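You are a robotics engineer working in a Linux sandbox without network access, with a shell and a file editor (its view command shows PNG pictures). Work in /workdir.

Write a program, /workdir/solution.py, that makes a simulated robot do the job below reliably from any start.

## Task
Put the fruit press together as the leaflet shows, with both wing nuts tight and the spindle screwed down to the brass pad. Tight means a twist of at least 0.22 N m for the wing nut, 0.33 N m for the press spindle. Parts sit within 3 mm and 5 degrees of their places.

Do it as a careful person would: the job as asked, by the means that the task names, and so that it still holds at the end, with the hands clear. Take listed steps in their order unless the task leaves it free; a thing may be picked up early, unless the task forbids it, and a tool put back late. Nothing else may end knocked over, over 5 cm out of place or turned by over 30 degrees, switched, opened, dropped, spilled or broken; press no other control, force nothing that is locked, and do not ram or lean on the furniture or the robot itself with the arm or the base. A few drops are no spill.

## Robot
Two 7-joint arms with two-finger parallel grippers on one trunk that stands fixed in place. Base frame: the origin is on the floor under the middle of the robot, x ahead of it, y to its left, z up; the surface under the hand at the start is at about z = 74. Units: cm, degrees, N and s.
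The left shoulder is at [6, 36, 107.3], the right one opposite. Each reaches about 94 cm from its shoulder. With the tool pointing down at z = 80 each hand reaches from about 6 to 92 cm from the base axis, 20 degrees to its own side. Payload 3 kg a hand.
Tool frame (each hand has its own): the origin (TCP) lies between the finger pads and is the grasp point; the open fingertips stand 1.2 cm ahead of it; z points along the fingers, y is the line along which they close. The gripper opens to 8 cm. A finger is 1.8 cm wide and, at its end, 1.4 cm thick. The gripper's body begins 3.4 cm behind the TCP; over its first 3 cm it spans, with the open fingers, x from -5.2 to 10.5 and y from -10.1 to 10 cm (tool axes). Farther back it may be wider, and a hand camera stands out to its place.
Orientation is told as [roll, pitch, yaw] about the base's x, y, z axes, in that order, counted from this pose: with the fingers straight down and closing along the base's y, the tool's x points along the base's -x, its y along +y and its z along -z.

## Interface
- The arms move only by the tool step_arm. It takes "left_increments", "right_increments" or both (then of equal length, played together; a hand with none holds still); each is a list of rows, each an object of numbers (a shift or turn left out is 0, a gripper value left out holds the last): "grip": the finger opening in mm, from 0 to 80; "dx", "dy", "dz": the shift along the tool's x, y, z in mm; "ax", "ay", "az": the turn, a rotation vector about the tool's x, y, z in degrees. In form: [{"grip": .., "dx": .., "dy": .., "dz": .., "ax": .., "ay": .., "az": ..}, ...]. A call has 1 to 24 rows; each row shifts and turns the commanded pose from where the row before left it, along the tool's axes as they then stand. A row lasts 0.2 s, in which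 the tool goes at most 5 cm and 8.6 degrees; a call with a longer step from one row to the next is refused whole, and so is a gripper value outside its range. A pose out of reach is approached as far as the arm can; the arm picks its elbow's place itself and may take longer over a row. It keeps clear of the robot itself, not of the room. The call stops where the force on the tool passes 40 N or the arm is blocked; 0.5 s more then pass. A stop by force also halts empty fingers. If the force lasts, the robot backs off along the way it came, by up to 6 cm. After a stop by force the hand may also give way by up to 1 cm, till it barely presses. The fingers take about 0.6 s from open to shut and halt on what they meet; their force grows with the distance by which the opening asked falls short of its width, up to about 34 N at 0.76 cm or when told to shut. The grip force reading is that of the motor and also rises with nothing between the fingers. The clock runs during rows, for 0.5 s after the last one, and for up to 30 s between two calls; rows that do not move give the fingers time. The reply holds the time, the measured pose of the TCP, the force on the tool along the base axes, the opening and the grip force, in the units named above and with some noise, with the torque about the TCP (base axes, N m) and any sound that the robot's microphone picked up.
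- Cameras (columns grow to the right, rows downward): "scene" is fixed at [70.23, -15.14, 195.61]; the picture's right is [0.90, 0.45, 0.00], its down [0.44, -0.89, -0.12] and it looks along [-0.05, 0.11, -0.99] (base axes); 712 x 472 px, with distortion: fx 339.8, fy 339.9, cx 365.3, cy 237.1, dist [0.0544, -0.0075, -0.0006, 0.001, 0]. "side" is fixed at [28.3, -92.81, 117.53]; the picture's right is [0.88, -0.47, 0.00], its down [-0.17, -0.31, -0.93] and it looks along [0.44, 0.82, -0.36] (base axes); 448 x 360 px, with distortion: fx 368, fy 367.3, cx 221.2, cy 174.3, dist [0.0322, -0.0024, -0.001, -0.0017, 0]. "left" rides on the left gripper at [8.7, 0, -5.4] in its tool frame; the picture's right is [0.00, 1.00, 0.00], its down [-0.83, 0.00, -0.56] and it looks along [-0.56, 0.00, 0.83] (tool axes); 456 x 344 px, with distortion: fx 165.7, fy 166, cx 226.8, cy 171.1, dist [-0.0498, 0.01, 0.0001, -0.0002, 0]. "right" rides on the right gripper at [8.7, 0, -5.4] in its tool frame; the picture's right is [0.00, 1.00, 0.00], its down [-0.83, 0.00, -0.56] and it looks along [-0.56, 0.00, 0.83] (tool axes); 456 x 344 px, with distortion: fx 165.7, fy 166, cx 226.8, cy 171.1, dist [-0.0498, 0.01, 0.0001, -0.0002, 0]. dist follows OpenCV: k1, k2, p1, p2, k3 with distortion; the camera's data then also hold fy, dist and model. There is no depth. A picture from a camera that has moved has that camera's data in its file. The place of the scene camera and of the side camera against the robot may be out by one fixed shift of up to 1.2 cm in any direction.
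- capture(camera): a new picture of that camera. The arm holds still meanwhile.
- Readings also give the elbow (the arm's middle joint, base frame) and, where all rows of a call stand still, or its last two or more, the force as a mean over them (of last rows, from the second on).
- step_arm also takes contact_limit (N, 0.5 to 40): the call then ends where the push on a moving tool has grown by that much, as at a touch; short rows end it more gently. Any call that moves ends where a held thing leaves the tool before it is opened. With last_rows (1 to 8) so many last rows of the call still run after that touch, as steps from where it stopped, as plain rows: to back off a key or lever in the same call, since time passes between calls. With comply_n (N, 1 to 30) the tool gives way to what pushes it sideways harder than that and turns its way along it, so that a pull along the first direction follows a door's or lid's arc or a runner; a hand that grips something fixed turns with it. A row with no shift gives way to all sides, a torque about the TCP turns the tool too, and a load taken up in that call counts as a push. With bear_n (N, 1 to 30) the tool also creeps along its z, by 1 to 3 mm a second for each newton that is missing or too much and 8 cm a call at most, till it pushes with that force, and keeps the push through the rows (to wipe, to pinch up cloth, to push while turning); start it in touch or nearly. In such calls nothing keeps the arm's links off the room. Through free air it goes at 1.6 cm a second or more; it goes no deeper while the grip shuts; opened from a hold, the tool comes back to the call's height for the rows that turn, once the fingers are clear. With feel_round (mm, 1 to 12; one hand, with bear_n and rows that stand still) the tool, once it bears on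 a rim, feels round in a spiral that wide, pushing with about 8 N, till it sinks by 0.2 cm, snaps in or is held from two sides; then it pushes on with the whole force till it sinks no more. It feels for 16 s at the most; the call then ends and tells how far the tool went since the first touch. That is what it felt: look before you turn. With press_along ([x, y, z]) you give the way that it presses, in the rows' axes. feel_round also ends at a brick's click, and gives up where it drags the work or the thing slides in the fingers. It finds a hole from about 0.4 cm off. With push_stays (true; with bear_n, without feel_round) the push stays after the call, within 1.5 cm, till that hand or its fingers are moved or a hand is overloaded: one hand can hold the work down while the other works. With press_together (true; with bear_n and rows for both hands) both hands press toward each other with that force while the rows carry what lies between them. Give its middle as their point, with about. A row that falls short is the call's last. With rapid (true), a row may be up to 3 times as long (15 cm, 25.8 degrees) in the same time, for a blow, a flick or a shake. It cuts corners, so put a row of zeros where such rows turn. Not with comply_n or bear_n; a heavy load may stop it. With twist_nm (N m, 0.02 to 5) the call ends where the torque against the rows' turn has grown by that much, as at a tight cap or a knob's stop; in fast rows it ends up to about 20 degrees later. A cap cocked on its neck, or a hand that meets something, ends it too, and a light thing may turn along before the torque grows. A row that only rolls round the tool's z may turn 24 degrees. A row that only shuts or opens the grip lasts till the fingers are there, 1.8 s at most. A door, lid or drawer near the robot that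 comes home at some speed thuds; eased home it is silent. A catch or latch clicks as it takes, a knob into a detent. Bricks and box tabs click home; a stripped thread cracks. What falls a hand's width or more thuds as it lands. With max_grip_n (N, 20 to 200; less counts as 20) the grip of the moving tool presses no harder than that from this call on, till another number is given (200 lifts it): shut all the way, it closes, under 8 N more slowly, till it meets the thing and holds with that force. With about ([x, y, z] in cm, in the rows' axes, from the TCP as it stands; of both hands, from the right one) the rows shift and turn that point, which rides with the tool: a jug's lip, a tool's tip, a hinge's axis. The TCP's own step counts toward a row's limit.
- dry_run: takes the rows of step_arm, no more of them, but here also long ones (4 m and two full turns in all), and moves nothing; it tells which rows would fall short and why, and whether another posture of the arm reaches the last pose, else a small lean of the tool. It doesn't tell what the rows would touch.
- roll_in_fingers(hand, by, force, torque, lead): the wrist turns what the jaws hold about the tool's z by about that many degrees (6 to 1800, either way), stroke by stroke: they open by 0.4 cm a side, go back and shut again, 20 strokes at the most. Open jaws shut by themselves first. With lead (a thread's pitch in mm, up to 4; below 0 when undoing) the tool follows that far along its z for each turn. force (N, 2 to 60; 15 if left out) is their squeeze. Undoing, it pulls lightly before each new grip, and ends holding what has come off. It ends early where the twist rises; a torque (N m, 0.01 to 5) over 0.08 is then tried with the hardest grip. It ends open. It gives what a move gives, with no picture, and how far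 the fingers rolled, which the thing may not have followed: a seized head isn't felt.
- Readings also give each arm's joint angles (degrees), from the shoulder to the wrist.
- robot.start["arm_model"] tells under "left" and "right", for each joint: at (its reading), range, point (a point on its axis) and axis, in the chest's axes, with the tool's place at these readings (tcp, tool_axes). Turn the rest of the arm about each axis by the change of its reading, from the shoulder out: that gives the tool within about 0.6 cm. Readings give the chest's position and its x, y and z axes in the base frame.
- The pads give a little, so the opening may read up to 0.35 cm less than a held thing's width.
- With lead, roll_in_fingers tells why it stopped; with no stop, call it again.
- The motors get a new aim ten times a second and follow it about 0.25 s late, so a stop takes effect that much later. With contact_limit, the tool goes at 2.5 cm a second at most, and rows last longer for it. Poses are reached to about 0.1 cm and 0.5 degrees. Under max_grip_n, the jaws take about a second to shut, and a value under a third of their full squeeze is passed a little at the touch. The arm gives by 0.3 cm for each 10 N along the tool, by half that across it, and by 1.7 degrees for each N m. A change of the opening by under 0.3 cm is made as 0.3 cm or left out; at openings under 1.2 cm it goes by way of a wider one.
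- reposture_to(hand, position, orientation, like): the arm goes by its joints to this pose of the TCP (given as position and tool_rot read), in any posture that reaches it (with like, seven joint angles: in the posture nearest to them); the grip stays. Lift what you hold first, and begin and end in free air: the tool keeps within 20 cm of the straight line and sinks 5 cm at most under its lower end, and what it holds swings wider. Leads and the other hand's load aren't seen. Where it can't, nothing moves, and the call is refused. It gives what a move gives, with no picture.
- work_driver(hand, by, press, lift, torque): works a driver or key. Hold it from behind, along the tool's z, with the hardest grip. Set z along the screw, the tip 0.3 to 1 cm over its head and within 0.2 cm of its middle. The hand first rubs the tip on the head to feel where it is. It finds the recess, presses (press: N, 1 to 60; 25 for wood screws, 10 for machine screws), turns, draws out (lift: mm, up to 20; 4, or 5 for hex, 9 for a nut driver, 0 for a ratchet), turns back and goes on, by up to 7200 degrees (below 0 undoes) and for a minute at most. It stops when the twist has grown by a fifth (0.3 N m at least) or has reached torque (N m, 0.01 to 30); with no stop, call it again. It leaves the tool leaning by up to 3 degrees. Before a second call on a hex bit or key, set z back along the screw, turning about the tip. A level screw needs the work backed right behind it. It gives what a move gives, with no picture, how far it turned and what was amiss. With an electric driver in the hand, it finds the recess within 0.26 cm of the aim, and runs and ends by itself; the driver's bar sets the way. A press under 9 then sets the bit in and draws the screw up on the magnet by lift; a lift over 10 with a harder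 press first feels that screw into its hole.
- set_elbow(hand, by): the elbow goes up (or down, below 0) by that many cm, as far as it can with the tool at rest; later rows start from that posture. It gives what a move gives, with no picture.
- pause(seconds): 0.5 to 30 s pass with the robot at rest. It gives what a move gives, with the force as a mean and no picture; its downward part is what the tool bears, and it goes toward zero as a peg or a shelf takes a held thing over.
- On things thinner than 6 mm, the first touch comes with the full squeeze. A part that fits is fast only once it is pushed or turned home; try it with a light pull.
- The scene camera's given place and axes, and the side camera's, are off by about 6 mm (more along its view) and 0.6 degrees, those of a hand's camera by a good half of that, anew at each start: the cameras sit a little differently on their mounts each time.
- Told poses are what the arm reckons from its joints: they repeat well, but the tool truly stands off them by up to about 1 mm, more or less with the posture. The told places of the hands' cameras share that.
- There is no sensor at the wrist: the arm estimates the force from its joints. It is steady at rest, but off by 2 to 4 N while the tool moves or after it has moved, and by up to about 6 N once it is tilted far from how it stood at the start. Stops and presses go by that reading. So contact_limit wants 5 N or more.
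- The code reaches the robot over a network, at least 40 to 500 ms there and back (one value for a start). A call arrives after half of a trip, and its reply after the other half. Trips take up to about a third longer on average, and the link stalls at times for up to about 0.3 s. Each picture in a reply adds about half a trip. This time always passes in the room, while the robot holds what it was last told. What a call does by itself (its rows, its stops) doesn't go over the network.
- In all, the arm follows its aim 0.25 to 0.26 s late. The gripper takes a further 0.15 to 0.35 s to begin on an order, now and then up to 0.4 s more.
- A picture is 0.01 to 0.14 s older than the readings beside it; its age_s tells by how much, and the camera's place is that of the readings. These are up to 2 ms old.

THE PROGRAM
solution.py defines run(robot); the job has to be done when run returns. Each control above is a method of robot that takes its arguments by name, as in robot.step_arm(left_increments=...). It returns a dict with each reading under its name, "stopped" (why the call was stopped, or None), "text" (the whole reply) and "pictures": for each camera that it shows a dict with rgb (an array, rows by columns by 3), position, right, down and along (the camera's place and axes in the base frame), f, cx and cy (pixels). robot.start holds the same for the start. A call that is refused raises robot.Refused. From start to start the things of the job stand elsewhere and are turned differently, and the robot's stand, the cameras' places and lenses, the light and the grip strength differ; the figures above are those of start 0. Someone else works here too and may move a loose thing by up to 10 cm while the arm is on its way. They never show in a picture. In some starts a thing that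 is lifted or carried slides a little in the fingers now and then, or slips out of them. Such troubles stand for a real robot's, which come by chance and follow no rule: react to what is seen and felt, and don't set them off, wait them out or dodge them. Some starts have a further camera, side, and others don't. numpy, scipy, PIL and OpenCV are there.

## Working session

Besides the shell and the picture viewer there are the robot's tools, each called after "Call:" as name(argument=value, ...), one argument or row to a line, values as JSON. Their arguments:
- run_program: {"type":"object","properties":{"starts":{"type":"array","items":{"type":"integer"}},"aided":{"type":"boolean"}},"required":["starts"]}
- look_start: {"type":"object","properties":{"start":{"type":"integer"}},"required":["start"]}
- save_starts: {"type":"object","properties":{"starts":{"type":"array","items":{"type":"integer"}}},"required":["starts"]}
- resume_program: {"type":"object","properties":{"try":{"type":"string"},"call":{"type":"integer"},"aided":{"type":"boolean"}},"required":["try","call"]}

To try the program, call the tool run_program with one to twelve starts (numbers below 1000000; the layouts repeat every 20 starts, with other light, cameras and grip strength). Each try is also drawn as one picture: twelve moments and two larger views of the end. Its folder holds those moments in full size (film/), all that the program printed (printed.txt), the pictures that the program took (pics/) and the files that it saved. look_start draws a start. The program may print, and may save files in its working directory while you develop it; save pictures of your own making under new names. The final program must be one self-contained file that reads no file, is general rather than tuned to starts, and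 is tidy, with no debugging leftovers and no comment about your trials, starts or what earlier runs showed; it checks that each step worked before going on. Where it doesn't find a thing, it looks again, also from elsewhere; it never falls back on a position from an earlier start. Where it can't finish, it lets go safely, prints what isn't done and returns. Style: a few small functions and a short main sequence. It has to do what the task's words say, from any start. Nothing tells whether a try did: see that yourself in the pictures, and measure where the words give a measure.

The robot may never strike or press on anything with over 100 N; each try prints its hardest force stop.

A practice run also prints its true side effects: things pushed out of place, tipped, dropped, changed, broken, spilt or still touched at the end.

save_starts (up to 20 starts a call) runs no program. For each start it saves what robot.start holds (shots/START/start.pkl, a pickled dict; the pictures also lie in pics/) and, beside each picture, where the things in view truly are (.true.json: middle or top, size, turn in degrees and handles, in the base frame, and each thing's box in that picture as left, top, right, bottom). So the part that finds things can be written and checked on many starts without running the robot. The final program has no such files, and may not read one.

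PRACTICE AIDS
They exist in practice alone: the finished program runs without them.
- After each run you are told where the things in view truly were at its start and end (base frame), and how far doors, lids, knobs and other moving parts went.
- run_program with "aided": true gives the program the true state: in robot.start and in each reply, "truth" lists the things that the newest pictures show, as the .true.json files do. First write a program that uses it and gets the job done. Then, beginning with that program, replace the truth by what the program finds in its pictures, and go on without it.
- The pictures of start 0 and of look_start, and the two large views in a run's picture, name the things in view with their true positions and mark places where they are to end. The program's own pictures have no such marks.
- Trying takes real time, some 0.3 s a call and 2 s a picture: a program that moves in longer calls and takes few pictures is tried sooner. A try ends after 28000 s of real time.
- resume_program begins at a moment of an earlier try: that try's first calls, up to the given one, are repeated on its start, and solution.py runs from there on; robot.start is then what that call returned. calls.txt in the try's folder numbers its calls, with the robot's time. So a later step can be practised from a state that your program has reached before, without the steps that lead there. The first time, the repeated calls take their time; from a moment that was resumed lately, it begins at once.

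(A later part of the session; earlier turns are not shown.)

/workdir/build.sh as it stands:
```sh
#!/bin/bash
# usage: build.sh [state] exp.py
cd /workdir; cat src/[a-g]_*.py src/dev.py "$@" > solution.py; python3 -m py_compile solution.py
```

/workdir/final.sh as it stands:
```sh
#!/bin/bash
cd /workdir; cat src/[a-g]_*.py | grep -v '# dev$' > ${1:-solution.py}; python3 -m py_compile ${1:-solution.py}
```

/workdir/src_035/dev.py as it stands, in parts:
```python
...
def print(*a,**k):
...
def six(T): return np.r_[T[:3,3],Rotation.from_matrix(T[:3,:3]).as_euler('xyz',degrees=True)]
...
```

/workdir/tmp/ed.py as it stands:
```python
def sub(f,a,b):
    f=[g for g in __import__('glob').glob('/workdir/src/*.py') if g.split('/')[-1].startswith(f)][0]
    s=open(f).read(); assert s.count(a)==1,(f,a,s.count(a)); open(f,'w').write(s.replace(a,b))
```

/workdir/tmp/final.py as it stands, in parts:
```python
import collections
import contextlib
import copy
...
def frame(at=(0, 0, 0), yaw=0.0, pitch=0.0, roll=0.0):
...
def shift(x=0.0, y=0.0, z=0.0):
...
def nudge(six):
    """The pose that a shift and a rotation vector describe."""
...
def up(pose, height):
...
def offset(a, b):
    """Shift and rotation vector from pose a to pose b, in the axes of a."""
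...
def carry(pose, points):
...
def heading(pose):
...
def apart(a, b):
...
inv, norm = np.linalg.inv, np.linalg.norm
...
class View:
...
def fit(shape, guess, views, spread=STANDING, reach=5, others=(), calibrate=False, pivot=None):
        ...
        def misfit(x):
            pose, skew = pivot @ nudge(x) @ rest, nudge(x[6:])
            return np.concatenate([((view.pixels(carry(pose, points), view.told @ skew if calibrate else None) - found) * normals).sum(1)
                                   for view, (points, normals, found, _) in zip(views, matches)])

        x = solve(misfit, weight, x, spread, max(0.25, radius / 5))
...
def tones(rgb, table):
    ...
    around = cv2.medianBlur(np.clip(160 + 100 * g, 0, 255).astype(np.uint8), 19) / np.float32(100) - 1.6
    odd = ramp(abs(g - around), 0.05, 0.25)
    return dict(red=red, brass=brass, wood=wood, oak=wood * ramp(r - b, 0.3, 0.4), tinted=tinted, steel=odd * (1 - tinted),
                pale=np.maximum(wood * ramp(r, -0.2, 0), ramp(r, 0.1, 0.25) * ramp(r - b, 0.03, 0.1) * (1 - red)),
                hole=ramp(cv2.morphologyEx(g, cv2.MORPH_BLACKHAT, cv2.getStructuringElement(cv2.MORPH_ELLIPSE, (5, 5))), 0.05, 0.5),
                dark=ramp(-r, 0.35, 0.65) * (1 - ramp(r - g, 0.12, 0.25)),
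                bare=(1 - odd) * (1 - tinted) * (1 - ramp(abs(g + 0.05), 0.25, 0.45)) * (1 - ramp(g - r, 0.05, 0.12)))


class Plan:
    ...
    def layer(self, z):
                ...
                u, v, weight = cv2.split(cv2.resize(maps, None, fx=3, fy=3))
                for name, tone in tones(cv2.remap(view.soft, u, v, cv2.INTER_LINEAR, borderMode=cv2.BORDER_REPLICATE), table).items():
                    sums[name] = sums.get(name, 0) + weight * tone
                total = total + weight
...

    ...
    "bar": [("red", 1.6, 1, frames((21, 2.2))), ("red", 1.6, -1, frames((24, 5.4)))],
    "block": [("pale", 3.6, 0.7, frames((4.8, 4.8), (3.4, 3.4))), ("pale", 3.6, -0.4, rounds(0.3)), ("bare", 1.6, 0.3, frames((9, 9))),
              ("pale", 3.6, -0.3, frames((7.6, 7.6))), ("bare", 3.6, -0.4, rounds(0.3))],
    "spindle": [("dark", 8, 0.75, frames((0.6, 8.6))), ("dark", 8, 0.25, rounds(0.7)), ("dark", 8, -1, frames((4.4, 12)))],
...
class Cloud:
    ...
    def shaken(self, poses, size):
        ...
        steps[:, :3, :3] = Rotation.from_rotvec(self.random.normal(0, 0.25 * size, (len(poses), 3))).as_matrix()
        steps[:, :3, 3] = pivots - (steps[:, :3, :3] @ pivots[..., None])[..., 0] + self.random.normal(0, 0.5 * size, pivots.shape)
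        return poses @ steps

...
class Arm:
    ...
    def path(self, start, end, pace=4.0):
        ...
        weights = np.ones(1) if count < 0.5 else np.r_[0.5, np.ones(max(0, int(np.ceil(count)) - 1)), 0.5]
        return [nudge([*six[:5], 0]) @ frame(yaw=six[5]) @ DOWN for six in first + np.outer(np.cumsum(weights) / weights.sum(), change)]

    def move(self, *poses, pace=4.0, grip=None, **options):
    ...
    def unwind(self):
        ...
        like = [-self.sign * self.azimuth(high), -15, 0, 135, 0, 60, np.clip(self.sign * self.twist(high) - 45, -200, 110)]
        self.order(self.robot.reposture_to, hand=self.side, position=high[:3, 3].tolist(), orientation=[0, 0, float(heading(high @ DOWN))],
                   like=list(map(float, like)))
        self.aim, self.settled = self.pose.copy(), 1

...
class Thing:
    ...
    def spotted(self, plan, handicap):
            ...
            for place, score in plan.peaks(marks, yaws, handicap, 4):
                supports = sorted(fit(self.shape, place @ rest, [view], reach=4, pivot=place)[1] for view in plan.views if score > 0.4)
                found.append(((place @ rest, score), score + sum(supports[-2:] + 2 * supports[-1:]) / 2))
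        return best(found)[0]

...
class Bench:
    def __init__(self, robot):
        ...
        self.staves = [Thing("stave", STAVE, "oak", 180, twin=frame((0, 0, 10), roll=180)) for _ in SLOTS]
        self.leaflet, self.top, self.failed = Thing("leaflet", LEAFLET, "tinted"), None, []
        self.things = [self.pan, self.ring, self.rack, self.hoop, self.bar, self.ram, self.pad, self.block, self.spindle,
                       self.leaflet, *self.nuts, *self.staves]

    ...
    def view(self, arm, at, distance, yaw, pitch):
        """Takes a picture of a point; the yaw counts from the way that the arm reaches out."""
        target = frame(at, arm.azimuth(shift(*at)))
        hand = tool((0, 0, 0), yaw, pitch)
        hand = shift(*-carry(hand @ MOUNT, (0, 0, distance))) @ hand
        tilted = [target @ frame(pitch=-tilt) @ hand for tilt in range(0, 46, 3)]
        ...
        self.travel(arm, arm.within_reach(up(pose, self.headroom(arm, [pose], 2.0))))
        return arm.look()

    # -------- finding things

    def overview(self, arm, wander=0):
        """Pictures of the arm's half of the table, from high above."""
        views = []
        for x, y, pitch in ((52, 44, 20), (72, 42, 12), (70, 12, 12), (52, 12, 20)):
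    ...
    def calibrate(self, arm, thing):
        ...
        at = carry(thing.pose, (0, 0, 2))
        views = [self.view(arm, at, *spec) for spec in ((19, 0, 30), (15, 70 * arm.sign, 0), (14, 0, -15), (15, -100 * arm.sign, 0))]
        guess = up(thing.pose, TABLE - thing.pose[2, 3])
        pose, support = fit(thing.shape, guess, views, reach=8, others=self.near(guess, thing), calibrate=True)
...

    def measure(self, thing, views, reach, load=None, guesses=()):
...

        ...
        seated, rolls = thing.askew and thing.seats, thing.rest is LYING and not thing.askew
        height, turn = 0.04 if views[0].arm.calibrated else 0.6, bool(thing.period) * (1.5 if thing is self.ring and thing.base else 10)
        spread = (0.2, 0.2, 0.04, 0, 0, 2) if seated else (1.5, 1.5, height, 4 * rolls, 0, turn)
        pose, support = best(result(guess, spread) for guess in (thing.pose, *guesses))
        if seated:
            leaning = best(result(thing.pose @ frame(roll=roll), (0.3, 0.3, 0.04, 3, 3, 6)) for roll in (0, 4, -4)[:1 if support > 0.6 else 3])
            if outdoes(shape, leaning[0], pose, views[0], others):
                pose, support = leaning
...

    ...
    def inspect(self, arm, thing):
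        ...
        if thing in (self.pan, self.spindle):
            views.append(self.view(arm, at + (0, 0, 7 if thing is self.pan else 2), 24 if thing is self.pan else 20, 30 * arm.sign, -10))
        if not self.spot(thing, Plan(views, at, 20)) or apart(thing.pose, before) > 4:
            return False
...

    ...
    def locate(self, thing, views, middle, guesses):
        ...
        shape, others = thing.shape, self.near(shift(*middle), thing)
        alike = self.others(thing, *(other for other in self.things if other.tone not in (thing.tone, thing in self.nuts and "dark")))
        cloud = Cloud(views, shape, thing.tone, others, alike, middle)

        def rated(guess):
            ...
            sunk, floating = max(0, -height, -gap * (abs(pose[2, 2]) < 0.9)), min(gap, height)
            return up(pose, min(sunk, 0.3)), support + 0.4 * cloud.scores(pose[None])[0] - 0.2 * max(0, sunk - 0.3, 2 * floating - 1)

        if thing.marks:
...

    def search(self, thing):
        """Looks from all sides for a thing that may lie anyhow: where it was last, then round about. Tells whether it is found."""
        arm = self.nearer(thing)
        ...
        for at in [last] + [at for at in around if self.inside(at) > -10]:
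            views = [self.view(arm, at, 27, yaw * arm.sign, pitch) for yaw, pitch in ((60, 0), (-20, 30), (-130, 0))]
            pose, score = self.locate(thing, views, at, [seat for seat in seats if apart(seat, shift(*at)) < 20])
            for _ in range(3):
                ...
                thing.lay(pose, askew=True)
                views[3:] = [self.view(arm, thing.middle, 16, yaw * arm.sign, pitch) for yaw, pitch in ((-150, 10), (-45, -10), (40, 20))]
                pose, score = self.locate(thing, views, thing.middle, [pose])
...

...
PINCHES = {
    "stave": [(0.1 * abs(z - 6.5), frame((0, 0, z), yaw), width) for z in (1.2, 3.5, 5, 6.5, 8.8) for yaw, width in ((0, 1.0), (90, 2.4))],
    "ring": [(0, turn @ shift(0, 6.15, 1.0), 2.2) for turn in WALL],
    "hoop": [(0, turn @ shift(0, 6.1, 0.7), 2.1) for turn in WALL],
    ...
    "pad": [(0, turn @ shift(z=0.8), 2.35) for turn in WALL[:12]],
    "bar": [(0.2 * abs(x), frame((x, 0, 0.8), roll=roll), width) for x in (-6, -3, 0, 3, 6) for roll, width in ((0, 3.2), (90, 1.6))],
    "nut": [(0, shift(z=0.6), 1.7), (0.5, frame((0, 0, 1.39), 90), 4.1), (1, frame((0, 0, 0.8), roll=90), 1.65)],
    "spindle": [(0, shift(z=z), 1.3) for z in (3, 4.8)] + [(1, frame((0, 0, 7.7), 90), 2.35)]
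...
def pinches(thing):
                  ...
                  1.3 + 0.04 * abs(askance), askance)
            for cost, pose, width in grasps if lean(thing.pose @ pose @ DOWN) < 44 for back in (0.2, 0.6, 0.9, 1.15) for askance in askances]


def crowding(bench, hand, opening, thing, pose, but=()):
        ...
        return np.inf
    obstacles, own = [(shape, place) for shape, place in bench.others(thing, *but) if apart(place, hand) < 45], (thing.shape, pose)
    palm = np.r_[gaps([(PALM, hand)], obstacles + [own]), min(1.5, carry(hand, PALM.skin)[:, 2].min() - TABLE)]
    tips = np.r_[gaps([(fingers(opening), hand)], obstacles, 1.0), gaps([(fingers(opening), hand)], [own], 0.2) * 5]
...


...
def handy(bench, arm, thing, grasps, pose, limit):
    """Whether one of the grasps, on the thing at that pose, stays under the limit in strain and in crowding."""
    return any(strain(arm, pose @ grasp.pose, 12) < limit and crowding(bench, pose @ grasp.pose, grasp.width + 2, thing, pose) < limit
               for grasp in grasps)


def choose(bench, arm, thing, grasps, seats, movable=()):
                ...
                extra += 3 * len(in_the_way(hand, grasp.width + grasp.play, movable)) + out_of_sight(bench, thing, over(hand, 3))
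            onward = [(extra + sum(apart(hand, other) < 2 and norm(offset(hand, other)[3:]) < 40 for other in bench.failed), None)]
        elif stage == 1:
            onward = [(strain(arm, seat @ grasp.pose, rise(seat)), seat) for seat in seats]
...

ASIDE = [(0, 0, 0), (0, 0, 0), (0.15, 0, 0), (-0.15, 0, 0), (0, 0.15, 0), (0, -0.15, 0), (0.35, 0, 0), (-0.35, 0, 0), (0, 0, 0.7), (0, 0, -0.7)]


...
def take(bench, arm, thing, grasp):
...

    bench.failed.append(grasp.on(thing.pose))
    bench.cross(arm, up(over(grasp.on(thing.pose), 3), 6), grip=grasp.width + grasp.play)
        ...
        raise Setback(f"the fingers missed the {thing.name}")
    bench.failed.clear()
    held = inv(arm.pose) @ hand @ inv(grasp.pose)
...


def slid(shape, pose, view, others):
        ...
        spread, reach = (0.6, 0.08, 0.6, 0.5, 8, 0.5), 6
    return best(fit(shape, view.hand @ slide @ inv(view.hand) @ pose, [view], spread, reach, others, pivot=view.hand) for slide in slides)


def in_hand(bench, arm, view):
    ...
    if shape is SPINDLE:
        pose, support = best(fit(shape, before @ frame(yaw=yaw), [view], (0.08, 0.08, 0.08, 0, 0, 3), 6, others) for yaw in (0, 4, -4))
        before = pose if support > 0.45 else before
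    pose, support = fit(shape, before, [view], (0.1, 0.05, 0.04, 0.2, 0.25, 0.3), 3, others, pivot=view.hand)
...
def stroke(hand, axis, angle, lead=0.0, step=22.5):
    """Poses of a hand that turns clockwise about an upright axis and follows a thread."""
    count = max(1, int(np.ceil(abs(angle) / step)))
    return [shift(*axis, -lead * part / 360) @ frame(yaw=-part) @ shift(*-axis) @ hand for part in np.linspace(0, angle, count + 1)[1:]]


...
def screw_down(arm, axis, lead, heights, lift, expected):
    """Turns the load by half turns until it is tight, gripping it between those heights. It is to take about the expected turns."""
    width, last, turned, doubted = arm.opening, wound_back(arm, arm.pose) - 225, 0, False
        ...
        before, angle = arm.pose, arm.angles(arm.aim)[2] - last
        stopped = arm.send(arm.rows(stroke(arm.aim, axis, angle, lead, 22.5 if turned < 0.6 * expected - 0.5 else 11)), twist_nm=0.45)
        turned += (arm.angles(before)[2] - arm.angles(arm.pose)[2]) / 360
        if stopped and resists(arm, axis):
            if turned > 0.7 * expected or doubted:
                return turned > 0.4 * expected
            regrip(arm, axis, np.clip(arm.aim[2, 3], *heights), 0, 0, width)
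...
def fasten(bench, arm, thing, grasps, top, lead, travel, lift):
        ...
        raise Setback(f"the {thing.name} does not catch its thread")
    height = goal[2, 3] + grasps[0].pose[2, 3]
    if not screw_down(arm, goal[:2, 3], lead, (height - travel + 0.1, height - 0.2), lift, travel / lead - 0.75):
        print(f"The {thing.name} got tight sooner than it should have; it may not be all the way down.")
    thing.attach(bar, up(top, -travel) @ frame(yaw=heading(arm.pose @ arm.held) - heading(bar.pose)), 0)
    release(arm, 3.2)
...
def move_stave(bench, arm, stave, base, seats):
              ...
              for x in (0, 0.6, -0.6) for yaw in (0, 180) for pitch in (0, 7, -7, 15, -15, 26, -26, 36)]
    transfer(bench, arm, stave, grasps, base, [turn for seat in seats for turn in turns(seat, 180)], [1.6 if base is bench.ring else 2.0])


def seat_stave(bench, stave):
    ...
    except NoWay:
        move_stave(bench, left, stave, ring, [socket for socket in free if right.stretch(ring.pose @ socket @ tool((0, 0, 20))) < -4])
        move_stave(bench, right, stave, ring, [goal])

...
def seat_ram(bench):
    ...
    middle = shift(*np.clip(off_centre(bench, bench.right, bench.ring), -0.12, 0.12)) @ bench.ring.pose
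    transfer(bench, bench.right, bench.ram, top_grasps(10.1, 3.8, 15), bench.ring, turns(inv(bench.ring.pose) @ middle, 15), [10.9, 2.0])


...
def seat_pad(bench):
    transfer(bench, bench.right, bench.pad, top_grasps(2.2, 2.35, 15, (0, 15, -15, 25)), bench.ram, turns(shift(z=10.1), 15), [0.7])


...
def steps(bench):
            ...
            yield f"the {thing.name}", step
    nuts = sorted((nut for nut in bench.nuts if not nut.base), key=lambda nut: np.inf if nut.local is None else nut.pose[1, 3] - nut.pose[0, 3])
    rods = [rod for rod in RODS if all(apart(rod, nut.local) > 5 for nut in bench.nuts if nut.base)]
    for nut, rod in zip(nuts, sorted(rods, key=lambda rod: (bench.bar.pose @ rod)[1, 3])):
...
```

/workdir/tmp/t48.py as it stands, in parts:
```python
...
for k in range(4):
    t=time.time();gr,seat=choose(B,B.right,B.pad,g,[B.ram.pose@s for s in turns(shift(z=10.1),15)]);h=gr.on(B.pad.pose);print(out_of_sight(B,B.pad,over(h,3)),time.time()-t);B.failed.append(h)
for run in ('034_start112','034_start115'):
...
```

```bash
cd /workdir && cat > tmp/e57.py <<'E'
from ed import sub
sub('a_','import collections\n','''"""Puts the fruit press together in the leaflet's order: ring, staves, hoop, ram, pad, crossbar, wing nuts, spindle.

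The parts are found by their colours and placed by fitting their edges to the hand cameras' pictures.
Every step is checked; after a setback the hands are freed, fallen parts are picked up and the step is tried again.
"""
import collections
''')
sub('b_view','''            return np.concatenate([((view.pixels(carry(pose, points), view.told @ skew if calibrate else None) - found) * normals).sum(1)
                                   for view, (points, normals, found, _) in zip(views, matches)])
''','''            cameras = [view.told @ skew if calibrate else view.camera for view in views]
            return np.concatenate([((view.pixels(carry(pose, points), camera) - found) * normals).sum(1)
                                   for view, camera, (points, normals, found, _) in zip(views, cameras, matches)])
''')
sub('b_wplan','''    odd = ramp(abs(g - around), 0.05, 0.25)
''','''    odd = ramp(abs(g - around), 0.05, 0.25)
    pit = cv2.morphologyEx(g, cv2.MORPH_BLACKHAT, cv2.getStructuringElement(cv2.MORPH_ELLIPSE, (5, 5)))
''')
sub('b_wplan','''                hole=ramp(cv2.morphologyEx(g, cv2.MORPH_BLACKHAT, cv2.getStructuringElement(cv2.MORPH_ELLIPSE, (5, 5))), 0.05, 0.5),
                dark=''','''                hole=ramp(pit, 0.05, 0.5), dark=''')
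sub('b_wplan','''                for name, tone in tones(cv2.remap(view.soft, u, v, cv2.INTER_LINEAR, borderMode=cv2.BORDER_REPLICATE), table).items():
''','''                flattened = cv2.remap(view.soft, u, v, cv2.INTER_LINEAR, borderMode=cv2.BORDER_REPLICATE)
                for name, tone in tones(flattened, table).items():
''')
sub('b_wplan','''("pale", 3.6, -0.4, rounds(0.3)), ("bare", 1.6, 0.3, frames((9, 9))),
              ("pale", 3.6, -0.3,''','''("pale", 3.6, -0.4, rounds(0.3)),
              ("bare", 1.6, 0.3, frames((9, 9))), ("pale", 3.6, -0.3,''')
sub('b_xcloud','''        steps[:, :3, 3] = pivots - (steps[:, :3, :3] @ pivots[..., None])[..., 0] + self.random.normal(0, 0.5 * size, pivots.shape)
''','''        steps[:, :3, 3] = self.random.normal(pivots, 0.5 * size) - (steps[:, :3, :3] @ pivots[..., None])[..., 0]
''')
sub('c_','''        return [nudge([*six[:5], 0]) @ frame(yaw=six[5]) @ DOWN for six in first + np.outer(np.cumsum(weights) / weights.sum(), change)]
''','''        stations = first + np.outer(np.cumsum(weights) / weights.sum(), change)
        return [nudge([*six[:5], 0]) @ frame(yaw=six[5]) @ DOWN for six in stations]
''')
sub('c_','''position=high[:3, 3].tolist(), orientation=[0, 0, float(heading(high @ DOWN))],
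                   like=''','''position=high[:3, 3].tolist(),
                   orientation=[0, 0, float(heading(high @ DOWN))], like=''')
sub('d_','''                supports = sorted(fit(self.shape, place @ rest, [view], reach=4, pivot=place)[1] for view in plan.views if score > 0.4)
''','''                views = plan.views if score > 0.4 else []
                supports = sorted(fit(self.shape, place @ rest, [view], reach=4, pivot=place)[1] for view in views)
''')
sub('d_','''        views = [self.view(arm, at, *spec) for spec in ((19, 0, 30), (15, 70 * arm.sign, 0), (14, 0, -15), (15, -100 * arm.sign, 0))]
''','''        views = self.views(arm, at, (19, 0, 30), (15, 70, 0), (14, 0, -15), (15, -100, 0))
''')
sub('d_','''        """Takes a picture of a point; the yaw counts from the way that the arm reaches out."""
        target = frame(at, arm.azimuth(shift(*at)))
        hand = tool((0, 0, 0), yaw, pitch)
''','''        """Takes a picture of a point; the yaw counts outward from the way that the arm reaches."""
        target = frame(at, arm.azimuth(shift(*at)))
        hand = tool((0, 0, 0), yaw * arm.sign, pitch)
''')
sub('d_','''        return arm.look()

    # -------- finding things
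''','''        return arm.look()

    def views(self, arm, at, *stations):
        return [self.view(arm, at, *station) for station in stations]

    # -------- finding things
''')
sub('d_','''        height, turn = 0.04 if views[0].arm.calibrated else 0.6, bool(thing.period) * (1.5 if thing is self.ring and thing.base else 10)
''','''        height = 0.04 if views[0].arm.calibrated else 0.6
        turn = bool(thing.period) * (1.5 if thing is self.ring and thing.base else 10)
''')
sub('d_','''            leaning = best(result(thing.pose @ frame(roll=roll), (0.3, 0.3, 0.04, 3, 3, 6)) for roll in (0, 4, -4)[:1 if support > 0.6 else 3])
''','''            leans = (0,) if support > 0.6 else (0, 4, -4)
            leaning = best(result(thing.pose @ frame(roll=roll), (0.3, 0.3, 0.04, 3, 3, 6)) for roll in leans)
''')
sub('d_','''            views.append(self.view(arm, at + (0, 0, 7 if thing is self.pan else 2), 24 if thing is self.pan else 20, 30 * arm.sign, -10))
''','''            height, distance = (7, 24) if thing is self.pan else (2, 20)
            views.append(self.view(arm, at + (0, 0, height), distance, 30, -10))
''')
sub('d_','''        alike = self.others(thing, *(other for other in self.things if other.tone not in (thing.tone, thing in self.nuts and "dark")))
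''','''        like_tones = ("steel", "dark") if thing in self.nuts else (thing.tone,)
        alike = self.others(thing, *(other for other in self.things if other.tone not in like_tones))
''')
sub('d_','''            return up(pose, min(sunk, 0.3)), support + 0.4 * cloud.scores(pose[None])[0] - 0.2 * max(0, sunk - 0.3, 2 * floating - 1)
''','''            score = support + 0.4 * cloud.scores(pose[None])[0] - 0.2 * max(0, sunk - 0.3, 2 * floating - 1)
            return up(pose, min(sunk, 0.3)), score
''')
sub('d_','''"""Looks from all sides for a thing that may lie anyhow: where it was last, then round about. Tells whether it is found."""''',
 '''"""Looks from all sides for a thing that may lie anyhow, at its last place and round about. Tells whether it is found."""''')
sub('d_','''            views = [self.view(arm, at, 27, yaw * arm.sign, pitch) for yaw, pitch in ((60, 0), (-20, 30), (-130, 0))]
''','''            views = self.views(arm, at, (27, 60, 0), (27, -20, 30), (27, -130, 0))
''')
sub('d_','''[self.view(arm, thing.middle, 16, yaw * arm.sign, pitch) for yaw, pitch in ((-150, 10), (-45, -10), (40, 20))]''',
 '''self.views(arm, thing.middle, (16, -150, 10), (16, -45, -10), (16, 40, 20))''')
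sub('d_','''        self.leaflet, self.top, self.failed = Thing("leaflet", LEAFLET, "tinted"), None, []
''','''        self.leaflet, self.top, self.failed_grasps = Thing("leaflet", LEAFLET, "tinted"), None, []
''')
sub('e_','bench.failed.append','bench.failed_grasps.append');sub('e_','bench.failed.clear','bench.failed_grasps.clear')
sub('e_','''            onward = [(extra + sum(apart(hand, other) < 2 and norm(offset(hand, other)[3:]) < 40 for other in bench.failed), None)]
''','''                extra += sum(apart(hand, other) < 2 and norm(offset(hand, other)[3:]) < 40 for other in bench.failed_grasps)
            onward = [(extra, None)]
''')
sub('e_','''frame((0, 0, z), yaw), width) for z in (1.2,''','''frame((0, 0, z), yaw), width)
              for z in (1.2,''')
sub('e_','''frame((x, 0, 0.8), roll=roll), width) for x in''','''frame((x, 0, 0.8), roll=roll), width)
            for x in''')
sub('e_','''< 44 for back in (0.2,''','''< 44
            for back in (0.2,''')
sub('e_','''    obstacles, own = [(shape, place) for shape, place in bench.others(thing, *but) if apart(place, hand) < 45], (thing.shape, pose)
''','''    own = thing.shape, pose
    obstacles = [(shape, place) for shape, place in bench.others(thing, *but) if apart(place, hand) < 45]
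''')
sub('e_','''    return any(strain(arm, pose @ grasp.pose, 12) < limit and crowding(bench, pose @ grasp.pose, grasp.width + 2, thing, pose) < limit
               for grasp in grasps)
''','''    return any(strain(arm, pose @ grasp.pose, 12) < limit
               and crowding(bench, pose @ grasp.pose, grasp.width + 2, thing, pose) < limit for grasp in grasps)
''')
sub('e_','''(0, -0.15, 0), (0.35, 0, 0),''','''(0, -0.15, 0),
         (0.35, 0, 0),''')
sub('e_','''    return best(fit(shape, view.hand @ slide @ inv(view.hand) @ pose, [view], spread, reach, others, pivot=view.hand) for slide in slides)
''','''    guesses = [view.hand @ slide @ inv(view.hand) @ pose for slide in slides]
    return best(fit(shape, guess, [view], spread, reach, others, pivot=view.hand) for guess in guesses)
''')
sub('e_','''        pose, support = best(fit(shape, before @ frame(yaw=yaw), [view], (0.08, 0.08, 0.08, 0, 0, 3), 6, others) for yaw in (0, 4, -4))
''','''        rolled = [before @ frame(yaw=yaw) for yaw in (0, 4, -4)]
        pose, support = best(fit(shape, guess, [view], (0.08, 0.08, 0.08, 0, 0, 3), 6, others) for guess in rolled)
''')
sub('f_','''    count = max(1, int(np.ceil(abs(angle) / step)))
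    return [shift(*axis, -lead * part / 360) @ frame(yaw=-part) @ shift(*-axis) @ hand for part in np.linspace(0, angle, count + 1)[1:]]
''','''    parts = np.linspace(0, angle, 1 + max(1, int(np.ceil(abs(angle) / step))))[1:]
    return [shift(*axis, -lead * part / 360) @ frame(yaw=-part) @ shift(*-axis) @ hand for part in parts]
''')
sub('f_','''"""Turns the load by half turns until it is tight, gripping it between those heights. It is to take about the expected turns."""''',
 '''"""Turns the load by half turns until it is tight, gripping it between those heights. Tells how many turns that took."""''')
sub('f_','''        stopped = arm.send(arm.rows(stroke(arm.aim, axis, angle, lead, 22.5 if turned < 0.6 * expected - 0.5 else 11)), twist_nm=0.45)
''','''        step = 22.5 if turned < 0.6 * expected - 0.5 else 11
        stopped = arm.send(arm.rows(stroke(arm.aim, axis, angle, lead, step)), twist_nm=0.45)
''')
sub('f_','return turned > 0.4 * expected','return turned')
sub('f_','''    height = goal[2, 3] + grasps[0].pose[2, 3]
    if not screw_down(arm, goal[:2, 3], lead, (height - travel + 0.1, height - 0.2), lift, travel / lead - 0.75):
        print(f"The {thing.name} got tight sooner than it should have; it may not be all the way down.")
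''','''    height, expected = goal[2, 3] + grasps[0].pose[2, 3], travel / lead - 0.75
    turned = screw_down(arm, goal[:2, 3], lead, (height - travel + 0.1, height - 0.2), lift, expected)
    print(f"The {thing.name} is tight at {arm.torque[2]:.2f} N m, after {turned + 0.75:.1f} turns.")
    if turned < 0.4 * expected:
        print("That is sooner than it should be: it may not be all the way down.")
''')
sub('g_','''    transfer(bench, arm, stave, grasps, base, [turn for seat in seats for turn in turns(seat, 180)], [1.6 if base is bench.ring else 2.0])
''','''    seats = [turn for seat in seats for turn in turns(seat, 180)]
    transfer(bench, arm, stave, grasps, base, seats, [1.6 if base is bench.ring else 2.0])
''')
sub('g_','''        move_stave(bench, left, stave, ring, [socket for socket in free if right.stretch(ring.pose @ socket @ tool((0, 0, 20))) < -4])
''','''        shared = [socket for socket in free if right.stretch(ring.pose @ socket @ tool((0, 0, 20))) < -4]
        move_stave(bench, left, stave, ring, shared)
''')
sub('g_','''    transfer(bench, bench.right, bench.ram, top_grasps(10.1, 3.8, 15), bench.ring, turns(inv(bench.ring.pose) @ middle, 15), [10.9, 2.0])
''','''    seats = turns(inv(bench.ring.pose) @ middle, 15)
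    transfer(bench, bench.right, bench.ram, top_grasps(10.1, 3.8, 15), bench.ring, seats, [10.9, 2.0])
''')
sub('g_','''    transfer(bench, bench.right, bench.pad, top_grasps(2.2, 2.35, 15, (0, 15, -15, 25)), bench.ram, turns(shift(z=10.1), 15), [0.7])
''','''    grasps = top_grasps(2.2, 2.35, 15, (0, 15, -15, 25))
    transfer(bench, bench.right, bench.pad, grasps, bench.ram, turns(shift(z=10.1), 15), [0.7])
''')
sub('g_','''if not nut.base), key=lambda nut: np.inf''','''if not nut.base),
                  key=lambda nut: np.inf''')
E
python3 tmp/e57.py; sed -i "s/B.failed.append/B.failed_grasps.append/" tmp/t48.py; ./final.sh tmp/final.py; python3 tmp/flake.py tmp/final.py; awk 'length>130' tmp/final.py; grep -n "self.view(\|bench.view(" src/*.py; python3 tmp/t48.py 2>&1 | grep -v "cand\|rest \[" | cut -c1-170; python3 tmp/t46.py 034_start114 | head -3
```

```text
unused ['ROD', 'radii', 'run', 'x']
long []
src/d_bench.py:189:        return [self.view(arm, at, *station) for station in stations]
src/d_bench.py:310:        views = [self.view(arm, at, 13 if thing in self.nuts else 24 if thing in (self.pan, self.rack) else 18, 0, 30)]
src/d_bench.py:313:            views.append(self.view(arm, at + (0, 0, height), distance, 30, -10))
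choose pad 1.54 [ 40.09 -39.51  76.2    0.     0.   180.  ] [55.71  3.49 89.4   0.    0.   87.1 ]
False 0.25183916091918945
choose pad 2.32 [ 40.09 -39.51  76.2    0.     0.     0.  ] [55.71  3.49 89.4   0.    0.   87.1 ]
True 0.3728206157684326
choose pad 2.54 [ 40.09 -39.51  76.2    0.     0.   180.  ] [55.71  3.49 89.4   0.    0.   87.1 ]
False 0.2520780563354492
choose pad 3.32 [ 40.09 -39.51  76.2    0.     0.     0.  ] [55.71  3.49 89.4   0.    0.   87.1 ]
True 0.3936123847961426
034_start112 216 0
034_start115 216 1
True [  70.15  -30.93   78.29  157.82  -67.16 -148.94]
  lies spindle [  66.18  -31.43   76.75  157.82  -67.16 -148.94]
choose spindle 1.32 [ 67.38 -31.42  78.1    8.43  -1.3   10.28] [ 65.44 -51.17  75.68   0.    25.2   30.  ]
  in the way 0
take
set down
0.5567190647125244
114 pad   held [ 0.06  0.    0.01 -0.    0.01 -0.  ] 0.11   slid? [-0.01  0.01  0.28 -0.    0.01  0.  ] 1.0 True
114 pad   held [ 0.02 -0.01  0.01  0.    0.   -0.  ] 0.89   slid? [-0.   -0.01  0.02  0.   -0.01  0.  ] 0.89 False
114 pad   held [-0. -0.  0.  0. -0. -0.] 1.0   slid? [-0.   -0.    0.01  0.   -0.01 -0.  ] 1.0 False
```

```bash
cd /workdir && ./build.sh; rm -rf src_036; cp -r src src_036; ls runs/034_start112 | grep -v "^s[0-9]\|^state_\|^search_"
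```

```text
calls.txt
film
film.png
log.txt
pics
printed.txt
solution.py
```

Call:
run_program(
  starts=[118,119,121,122],
)

```text
start 118: the program ran to its end; ended at 1441 s after 914 calls; force stops 0; side effects: none; picture: runs/036_start118/film.png
truly, at the start (base frame, cm): press pan middle [58.0, 2.0, 82.9], turned -3.0 degrees; socket ring middle [71.9, 29.4, 75.0], turned 22.0 degrees; oak stave middle [49.6, 47.8, 79.6], turned -94.0 degrees; oak stave middle [49.2, 43.2, 79.6], turned -94.0 degrees; oak stave middle [48.9, 38.6, 79.6], turned -94.0 degrees; oak stave middle [48.6, 34.0, 79.6], turned -94.0 degrees; oak stave middle [48.2, 29.4, 79.6], turned -94.0 degrees; oak stave middle [47.9, 24.9, 79.6], turned -94.0 degrees; oak stave middle [55.6, 47.4, 79.6], turned -94.0 degrees; oak stave middle [55.2, 42.8, 79.6], turned -94.0 degrees; oak stave middle [54.9, 38.2, 79.6], turned -94.0 degrees; oak stave middle [54.6, 33.6, 79.6], turned -94.0 degrees; oak stave middle [54.2, 29.0, 79.6], turned -94.0 degrees; oak stave middle [53.9, 24.4, 79.6], turned -94.0 degrees; top hoop middle [68.5, -21.3, 74.7], turned -92.0 degrees; beech ram middle [78.7, -38.3, 79.4], turned -102.0 degrees
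truly, at the end (base frame, cm): press pan middle [57.9, 1.9, 82.9], turned -2.0 degrees; socket ring middle [58.0, 3.1, 78.0], turned -2.0 degrees; oak stave middle [52.3, 4.8, 82.4], turned -106.0 degrees; oak stave middle [52.2, 1.7, 82.4], turned -77.0 degrees; oak stave middle [53.7, -1.0, 82.4], turned -47.0 degrees; oak stave middle [56.2, -2.7, 82.4], turned -17.0 degrees; oak stave middle [59.4, -2.8, 82.4], turned 13.0 degrees; oak stave middle [62.1, -1.3, 82.4], turned 43.0 degrees; oak stave middle [54.0, 7.4, 82.4], turned 43.0 degrees; oak stave middle [56.6, 8.9, 82.4], turned 13.0 degrees; oak stave middle [59.8, 8.8, 82.4], turned -17.0 degrees; oak stave middle [62.4, 7.2, 82.4], turned -47.0 degrees; oak stave middle [63.8, 4.4, 82.4], turned -77.0 degrees; oak stave middle [63.8, 1.3, 82.4], turned -106.0 degrees; top hoop middle [58.0, 3.0, 86.9], turned -33.0 degrees; beech ram middle [58.1, 2.9, 82.4], turned -104.0 degrees
The nut is tight at 0.93 N m, after 6.2 turns.
The nut is tight at 0.79 N m, after 6.1 turns.
Setback with the spindle: the spindle has slipped out of the fingers.
The spindle is tight at 1.16 N m, after 4.0 turns.
The press is together.

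start 119: the program ran to its end; ended at 1346 s after 885 calls; force stops 0; side effects: none; picture: runs/036_start119/film.png
truly, at the start (base frame, cm): press pan middle [51.3, -3.1, 82.9], turned -82.0 degrees; socket ring middle [64.7, 29.4, 75.0], turned 69.0 degrees; oak stave middle [43.4, 41.9, 79.6], turned -102.0 degrees; oak stave middle [42.5, 37.4, 79.6], turned -102.0 degrees; oak stave middle [41.6, 32.9, 79.6], turned -102.0 degrees; oak stave middle [40.6, 28.4, 79.6], turned -102.0 degrees; oak stave middle [39.7, 23.9, 79.6], turned -102.0 degrees; oak stave middle [38.7, 19.4, 79.6], turned -102.0 degrees; oak stave middle [49.3, 40.6, 79.6], turned -102.0 degrees; oak stave middle [48.4, 36.1, 79.6], turned -102.0 degrees; oak stave middle [47.4, 31.6, 79.6], turned -102.0 degrees; oak stave middle [46.5, 27.1, 79.6], turned -102.0 degrees; oak stave middle [45.6, 22.6, 79.6], turned -102.0 degrees; oak stave middle [44.6, 18.1, 79.6], turned -102.0 degrees; top hoop middle [67.2, -28.5, 74.7], turned -93.0 degrees; beech ram middle [66.4, -51.3, 79.4], turned 88.0 degrees
truly, at the end (base frame, cm): press pan middle [51.2, -3.1, 82.9], turned -82.0 degrees; socket ring middle [52.3, -2.8, 78.0], turned 98.0 degrees; oak stave middle [47.6, 0.8, 82.4], turned -127.0 degrees; oak stave middle [46.4, -2.0, 82.4], turned -97.0 degrees; oak stave middle [46.8, -5.1, 82.4], turned -67.0 degrees; oak stave middle [48.7, -7.6, 82.4], turned -37.0 degrees; oak stave middle [51.5, -8.8, 82.4], turned -7.0 degrees; oak stave middle [54.6, -8.4, 82.4], turned 23.0 degrees; oak stave middle [50.0, 2.7, 82.4], turned 23.0 degrees; oak stave middle [53.1, 3.1, 82.4], turned -7.0 degrees; oak stave middle [55.9, 1.9, 82.4], turned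 -37.0 degrees; oak stave middle [57.8, -0.5, 82.4], turned -67.0 degrees; oak stave middle [58.3, -3.6, 82.4], turned -97.0 degrees; oak stave middle [57.1, -6.4, 82.4], turned -127.0 degrees; top hoop middle [52.4, -2.8, 86.9], turned -70.0 degrees; beech ram middle [52.3, -2.8, 82.4], turned 111.0 degrees
Setback with the hoop: the hoop is not where it was.
The nut is tight at 0.92 N m, after 6.2 turns.
The nut is tight at 0.74 N m, after 6.2 turns.
The spindle is tight at 0.69 N m, after 4.0 turns.
The press is together.

start 121: the program ran to its end; ended at 1258 s after 828 calls; force stops 0; side effects: none; picture: runs/036_start121/film.png
truly, at the start (base frame, cm): press pan middle [67.0, 1.5, 82.9], turned -99.0 degrees; socket ring middle [75.5, 44.3, 75.0], turned 30.0 degrees; oak stave middle [47.6, 44.3, 79.6], turned -91.0 degrees; oak stave middle [47.5, 39.7, 79.6], turned -91.0 degrees; oak stave middle [47.4, 35.1, 79.6], turned -91.0 degrees; oak stave middle [47.3, 30.5, 79.6], turned -91.0 degrees; oak stave middle [47.2, 25.9, 79.6], turned -91.0 degrees; oak stave middle [47.0, 21.3, 79.6], turned -91.0 degrees; oak stave middle [53.6, 44.2, 79.6], turned -91.0 degrees; oak stave middle [53.5, 39.6, 79.6], turned -91.0 degrees; oak stave middle [53.4, 35.0, 79.6], turned -91.0 degrees; oak stave middle [53.3, 30.4, 79.6], turned -91.0 degrees; oak stave middle [53.2, 25.8, 79.6], turned -91.0 degrees; oak stave middle [53.0, 21.2, 79.6], turned -91.0 degrees; top hoop middle [77.5, -23.4, 74.7], turned -82.0 degrees; beech ram middle [73.9, -44.6, 79.4], turned 36.0 degrees
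truly, at the end (base frame, cm): press pan middle [67.0, 1.5, 82.9], turned -99.0 degrees; socket ring middle [68.1, 1.4, 78.0], turned 81.0 degrees; oak stave middle [62.6, 3.8, 82.4], turned -114.0 degrees; oak stave middle [62.1, 0.8, 82.4], turned -85.0 degrees; oak stave middle [63.2, -2.1, 82.4], turned -54.0 degrees; oak stave middle [65.6, -4.1, 82.4], turned -24.0 degrees; oak stave middle [68.7, -4.6, 82.4], turned 5.0 degrees; oak stave middle [71.5, -3.5, 82.4], turned 36.0 degrees; oak stave middle [64.6, 6.2, 82.4], turned 36.0 degrees; oak stave middle [67.4, 7.3, 82.4], turned 6.0 degrees; oak stave middle [70.5, 6.8, 82.4], turned -24.0 degrees; oak stave middle [72.9, 4.9, 82.4], turned -55.0 degrees; oak stave middle [74.0, 2.0, 82.4], turned -84.0 degrees; oak stave middle [73.5, -1.1, 82.4], turned -114.0 degrees; top hoop middle [68.1, 1.4, 86.9], turned -62.0 degrees; beech ram middle [68.2, 1.3, 82.4], turned 117.0 degrees
The nut is tight at 0.75 N m, after 6.1 turns.
The nut is tight at 0.74 N m, after 6.2 turns.
The spindle is tight at 1.02 N m, after 4.1 turns.
The press is together.

start 122: the program ran to its end; ended at 1618 s after 945 calls; force stops 0; side effects: none; picture: runs/036_start122/film.png
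truly, at the start (base frame, cm): press pan middle [50.9, -0.7, 82.9], turned -91.0 degrees; socket ring middle [62.1, 35.0, 75.0], turned -16.0 degrees; oak stave middle [36.8, 47.1, 79.6], turned -101.0 degrees; oak stave middle [36.0, 42.6, 79.6], turned -101.0 degrees; oak stave middle [35.1, 38.1, 79.6], turned -101.0 degrees; oak stave middle [34.2, 33.6, 79.6], turned -101.0 degrees; oak stave middle [33.3, 29.1, 79.6], turned -101.0 degrees; oak stave middle [32.4, 24.6, 79.6], turned -101.0 degrees; oak stave middle [42.7, 46.0, 79.6], turned -101.0 degrees; oak stave middle [41.9, 41.5, 79.6], turned -101.0 degrees; oak stave middle [41.0, 37.0, 79.6], turned -101.0 degrees; oak stave middle [40.1, 32.4, 79.6], turned -101.0 degrees; oak stave middle [39.2, 27.9, 79.6], turned -101.0 degrees; oak stave middle [38.3, 23.4, 79.6], turned -101.0 degrees; top hoop middle [56.5, -23.7, 74.7], turned -92.0 degrees; beech ram middle [64.2, -41.6, 79.4], turned 47.0 degrees
truly, at the end (base frame, cm): press pan middle [50.9, -0.7, 82.9], turned -91.0 degrees; socket ring middle [52.0, -0.7, 78.0], turned -91.0 degrees; oak stave middle [47.9, 3.7, 82.4], turned 44.0 degrees; oak stave middle [50.6, 5.1, 82.4], turned 14.0 degrees; oak stave middle [53.7, 5.1, 82.4], turned 164.0 degrees; oak stave middle [56.4, 3.5, 82.4], turned 134.0 degrees; oak stave middle [57.9, 0.7, 82.4], turned -76.0 degrees; oak stave middle [57.8, -2.4, 82.4], turned -106.0 degrees; oak stave middle [46.3, 1.0, 82.4], turned -106.0 degrees; oak stave middle [46.2, -2.1, 82.4], turned -76.0 degrees; oak stave middle [47.7, -4.8, 82.4], turned -46.0 degrees; oak stave middle [50.3, -6.4, 82.4], turned 164.0 degrees; oak stave middle [53.5, -6.5, 82.4], turned 14.0 degrees; oak stave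 middle [56.2, -5.0, 82.4], turned -136.0 degrees; top hoop middle [52.2, -0.6, 86.9], turned -64.0 degrees; beech ram middle [52.1, -0.7, 82.4], turned 46.0 degrees
Setback with the staves: the left hand did not arrive (out of reach).
Setback with picking up the stave: the left hand did not arrive (out of reach).
Setback with the wing nuts: the nut has slipped out of the fingers.
Setback with the wing nuts: the nut is not where it was.
Setback with the wing nuts: the nut is not where it was.
Setback with the wing nuts: the nut is not where it was.
Setback with the wing nuts: the right hand did not arrive (stopped in row 3 (right hand): the arm was blocked (forearm on something outside); the commanded pose is now the measured one).
Setback with the wing nuts: the nut is not where it was.
Setback with the wing nuts: the nut is not where it was.
Setback with the wing nuts: the nut is not where it was.
Setback with the wing nuts: the right hand did not arrive (stopped in row 4 (right hand): the arm was blocked (forearm on something outside); the commanded pose is now the measured one).
Setback with the wing nuts: the nut is not where it was.
Not done: the wing nuts and all that follows.
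```

```bash
cd /workdir; python3 tmp/scan.py 036 | cut -c1-190; grep -n "search [0-9]\|\[s0\|\[s1\|lies\|Setback\|#####\|choose" runs/036_start122/log.txt | sed -n '/fasten_nut/,$p' | cut -c1-140 | head -50
```

```text
===== runs/036_start118
cal 0.92 [-0.15  0.12 -0.71  0.18  0.25  0.13]
cal 0.93 [-0.17  0.02  0.54 -0.13  0.25 -0.08]
205:seat_stave left 0.34
275:seat_stave left 0.33
330:seat_ram   centre ring [0.03 0.01]
385:seat_bar   centre ram [-0.03  0.05]
441:fasten_nut The nut is tight at 0.93 N m, after 6.2 turns.
478:fasten_nut The nut is tight at 0.79 N m, after 6.1 turns.
505:fasten_spindle Setback with the spindle: the spindle has slipped out of the fingers.
638:fasten_spindle left 3.00
645:fasten_spindle left 2.91
652:fasten_spindle left 2.88
659:fasten_spindle left 2.87
666:fasten_spindle left 2.86
673:fasten_spindle left 2.87
680:fasten_spindle left 2.89
720:fasten_spindle The spindle is tight at 1.16 N m, after 4.0 turns.
724:fasten_spindle The press is together.
5.43 turns [0.29 0.66 0.93]
5.37 turns 3 0.56 0.51 0.61 0.79]
3.25 turns 2 0.48 0.57 0.6  1.16]
low:
===== runs/036_start119
cal 0.90 [-0.04 -0.27  0.04  0.15  0.34  0.12]
cal 0.94 [ 0.1  -0.19 -0.57  0.    0.1  -0.08]
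278:seat_stave   unwind [-69.0, -26.7, 113.4, 136.3, -0.6, 23.6, 71.6] [27.1, -0.8, 12.0, 119.7, 0.1, 60.9, 61.6] [ 48.13   1
302:seat_hoop Setback with the hoop: the hoop is not where it was.
339:seat_ram   centre ring [-0.05 -0.05]
409:seat_bar   centre ram [-0.02 -0.04]
460:fasten_nut The nut is tight at 0.92 N m, after 6.2 turns.
499:fasten_nut The nut is tight at 0.74 N m, after 6.2 turns.
581:fasten_spindle The spindle is tight at 0.69 N m, after 4.0 turns.
583:fasten_spindle   unwind [109.8, 40.3, -85.4, 115.7, 44.3, 67.8, -10.5] [39.3, 3.9, -4.0, 113.8, 0.4, 62.6, 19.1] [ 52.38  -3.
585:fasten_spindle The press is together.
5.44 turns [0.35 0.67 0.77 0.92]
5.47 turns 1 0.5  0.66 0.56 0.74]
3.25 turns 7 0.59 0.6  0.59 0.69]
low: held:stave 0.0@197; sight hoop:hoop 0.05@300; sight nut:f_nut 0.53@468;
===== runs/036_start121
cal 0.92 [ 0.23 -0.18 -0.43 -0.27 -0.07  0.09]
cal 0.95 [-0.21 -0.39 -0.17 -0.13 -0.21  0.19]
333:seat_ram   centre ring [ 0.06 -0.03]
391:seat_bar   centre ram [-0.02  0.04]
446:fasten_nut The nut is tight at 0.75 N m, after 6.1 turns.
480:fasten_nut The nut is tight at 0.74 N m, after 6.2 turns.
512:fasten_spindle left 2.78
515:fasten_spindle   slid? [-0.02  0.   -0.15 -0.03 -3.29 -0.11] 0.75 True
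520:fasten_spindle   slid? [-0.01  0.01 -0.11 -0.06 -2.48 -0.11] 0.82 True
525:fasten_spindle   slid? [ 0.03 -0.01  0.14  0.16  3.35  0.14] 0.78 True
563:fasten_spindle The spindle is tight at 1.02 N m, after 4.1 turns.
566:fasten_spindle The press is together.
5.36 turns .43  0.51  0.63  0.75]
5.42 turns   0.41 0.65 0.61 0.74]
3.30 turns [0.28 0.6  0.69 1.02]
low: held:stave 0.0@108;
===== runs/036_start122
cal 0.95 [-0.01  0.35 -0.49  0.18  0.36 -0.36]
cal 0.94 [-0.1  -0.22 -0.53 -0.03  0.28 -0.22]
286:seat_stave Setback with the staves: the left hand did not arrive (out of reach).
308:retrieve Setback with picking up the stave: the left hand did not arrive (out of reach).
373:seat_stave   unwind [-69.8, -28.0, 110.1, 135.5, 28.8, 29.0, 34.4] [32.9, -2.3, 2.7, 121.4, 0.0, 60.8, 50.2] [ 49.38   4.
438:seat_ram   centre ring [-0.11 -0.09]
497:seat_bar   centre ram [-0.02  0.  ]
532:fasten_nut Setback with the wing nuts: the nut has slipped out of the fingers.
592:retrieve   unwind [-78.5, -22.5, 104.4, 141.5, 39.3, 58.5, 4.7] [27.4, -24.7, 0.8, 144.2, 0.4, 60.7, 37.5] [ 41.68 -16.
661:fasten_nut Setback with the wing nuts: the nut is not where it was.
672:fasten_nut Setback with the wing nuts: the nut is not where it was.
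683:fasten_nut Setback with the wing nuts: the nut is not where it was.
714:fasten_nut Setback with the wing nuts: the right hand did not arrive (stopped in row 3 (right hand): the arm was blocked 
726:fasten_nut Setback with the wing nuts: the nut is not where it was.
739:fasten_nut Setback with the wing nuts: the nut is not where it was.
752:fasten_nut Setback with the wing nuts: the nut is not where it was.
784:fasten_nut Setback with the wing nuts: the right hand did not arrive (stopped in row 4 (right hand): the arm was blocked 
797:fasten_nut Setback with the wing nuts: the nut is not where it was.
799:fasten_nut Not done: the wing nuts and all that follows.

low: sight nut:f_nut 0.27@750;
517:##### fasten_nut
522:choose nut 0.09 [ 35.7  -25.61  75.5    0.     0.   143.38] [ 51.98 -10.03  93.29   0.     0.    89.08]
529:    [s066]
532:Setback with the wing nuts: the nut has slipped out of the fingers.
533:    [s067]
534:##### retrieve
588:  search 2 0.81 [ 39.37 -16.43  75.11  11.47 -14.56 145.97]
589:    [s068]
645:  search 3 0.71 [ 39.38 -16.38  75.09   5.38  -0.54 152.66]
646:    [s069]
647:##### fasten_nut
653:    [s070]
658:choose nut 3.37 [ 69.35   9.77  76.54  -0.     0.   -18.67] [ 36.   -28.    76.54   0.     0.    60.  ]
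660:    [s071]
661:Setback with the wing nuts: the nut is not where it was.
662:    [s072]
663:##### fasten_nut
669:choose nut 3.98 [ 69.02   9.77  76.54  -0.     0.   -20.47] [ 36.   -28.    76.54   0.     0.    60.  ]
671:    [s073]
672:Setback with the wing nuts: the nut is not where it was.
673:    [s074]
674:##### fasten_nut
680:choose nut 4.0 [  69.01    9.33   76.39   -0.     30.   -164.4 ] [ 48.5  -47.71  76.39   0.    30.    30.  ]
682:    [s075]
683:Setback with the wing nuts: the nut is not where it was.
684:    [s076]
685:##### fasten_nut
693:choose nut 5.15 [  69.07    9.44   76.39   -0.     30.   -176.13] [ 48.5  -47.71  76.39   0.    30.    30.  ]
714:Setback with the wing nuts: the right hand did not arrive (stopped in row 3 (right hand): the arm was blocked (forearm on something outs
715:    [s077]
716:##### fasten_nut
723:choose nut 5.27 [ 69.46   9.36  76.52  -0.   -10.     1.63] [ 35.9  -28.17  76.52   0.   -10.    60.  ]
725:    [s078]
726:Setback with the wing nuts: the nut is not where it was.
727:    [s079]
728:##### fasten_nut
736:choose nut 6.02 [  69.      9.5    76.39    0.     30.   -179.31] [ 48.5  -47.71  76.39   0.    30.    30.  ]
738:    [s080]
739:Setback with the wing nuts: the nut is not where it was.
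740:    [s081]
741:##### fasten_nut
748:choose nut 6.25 [ 69.31   9.53  76.52  -0.   -10.     6.79] [ 35.9  -28.17  76.52   0.   -10.    60.  ]
751:    [s082]
752:Setback with the wing nuts: the nut is not where it was.
753:    [s083]
754:##### fasten_nut
763:choose nut 7.23 [  69.13    9.28   76.39    0.     30.   -176.07] [ 48.5  -47.71  76.39   0.    30.    30.  ]
784:Setback with the wing nuts: the right hand did not arrive (stopped in row 4 (right hand): the arm was blocked (forearm on something outs
785:    [s084]
786:##### fasten_nut
```

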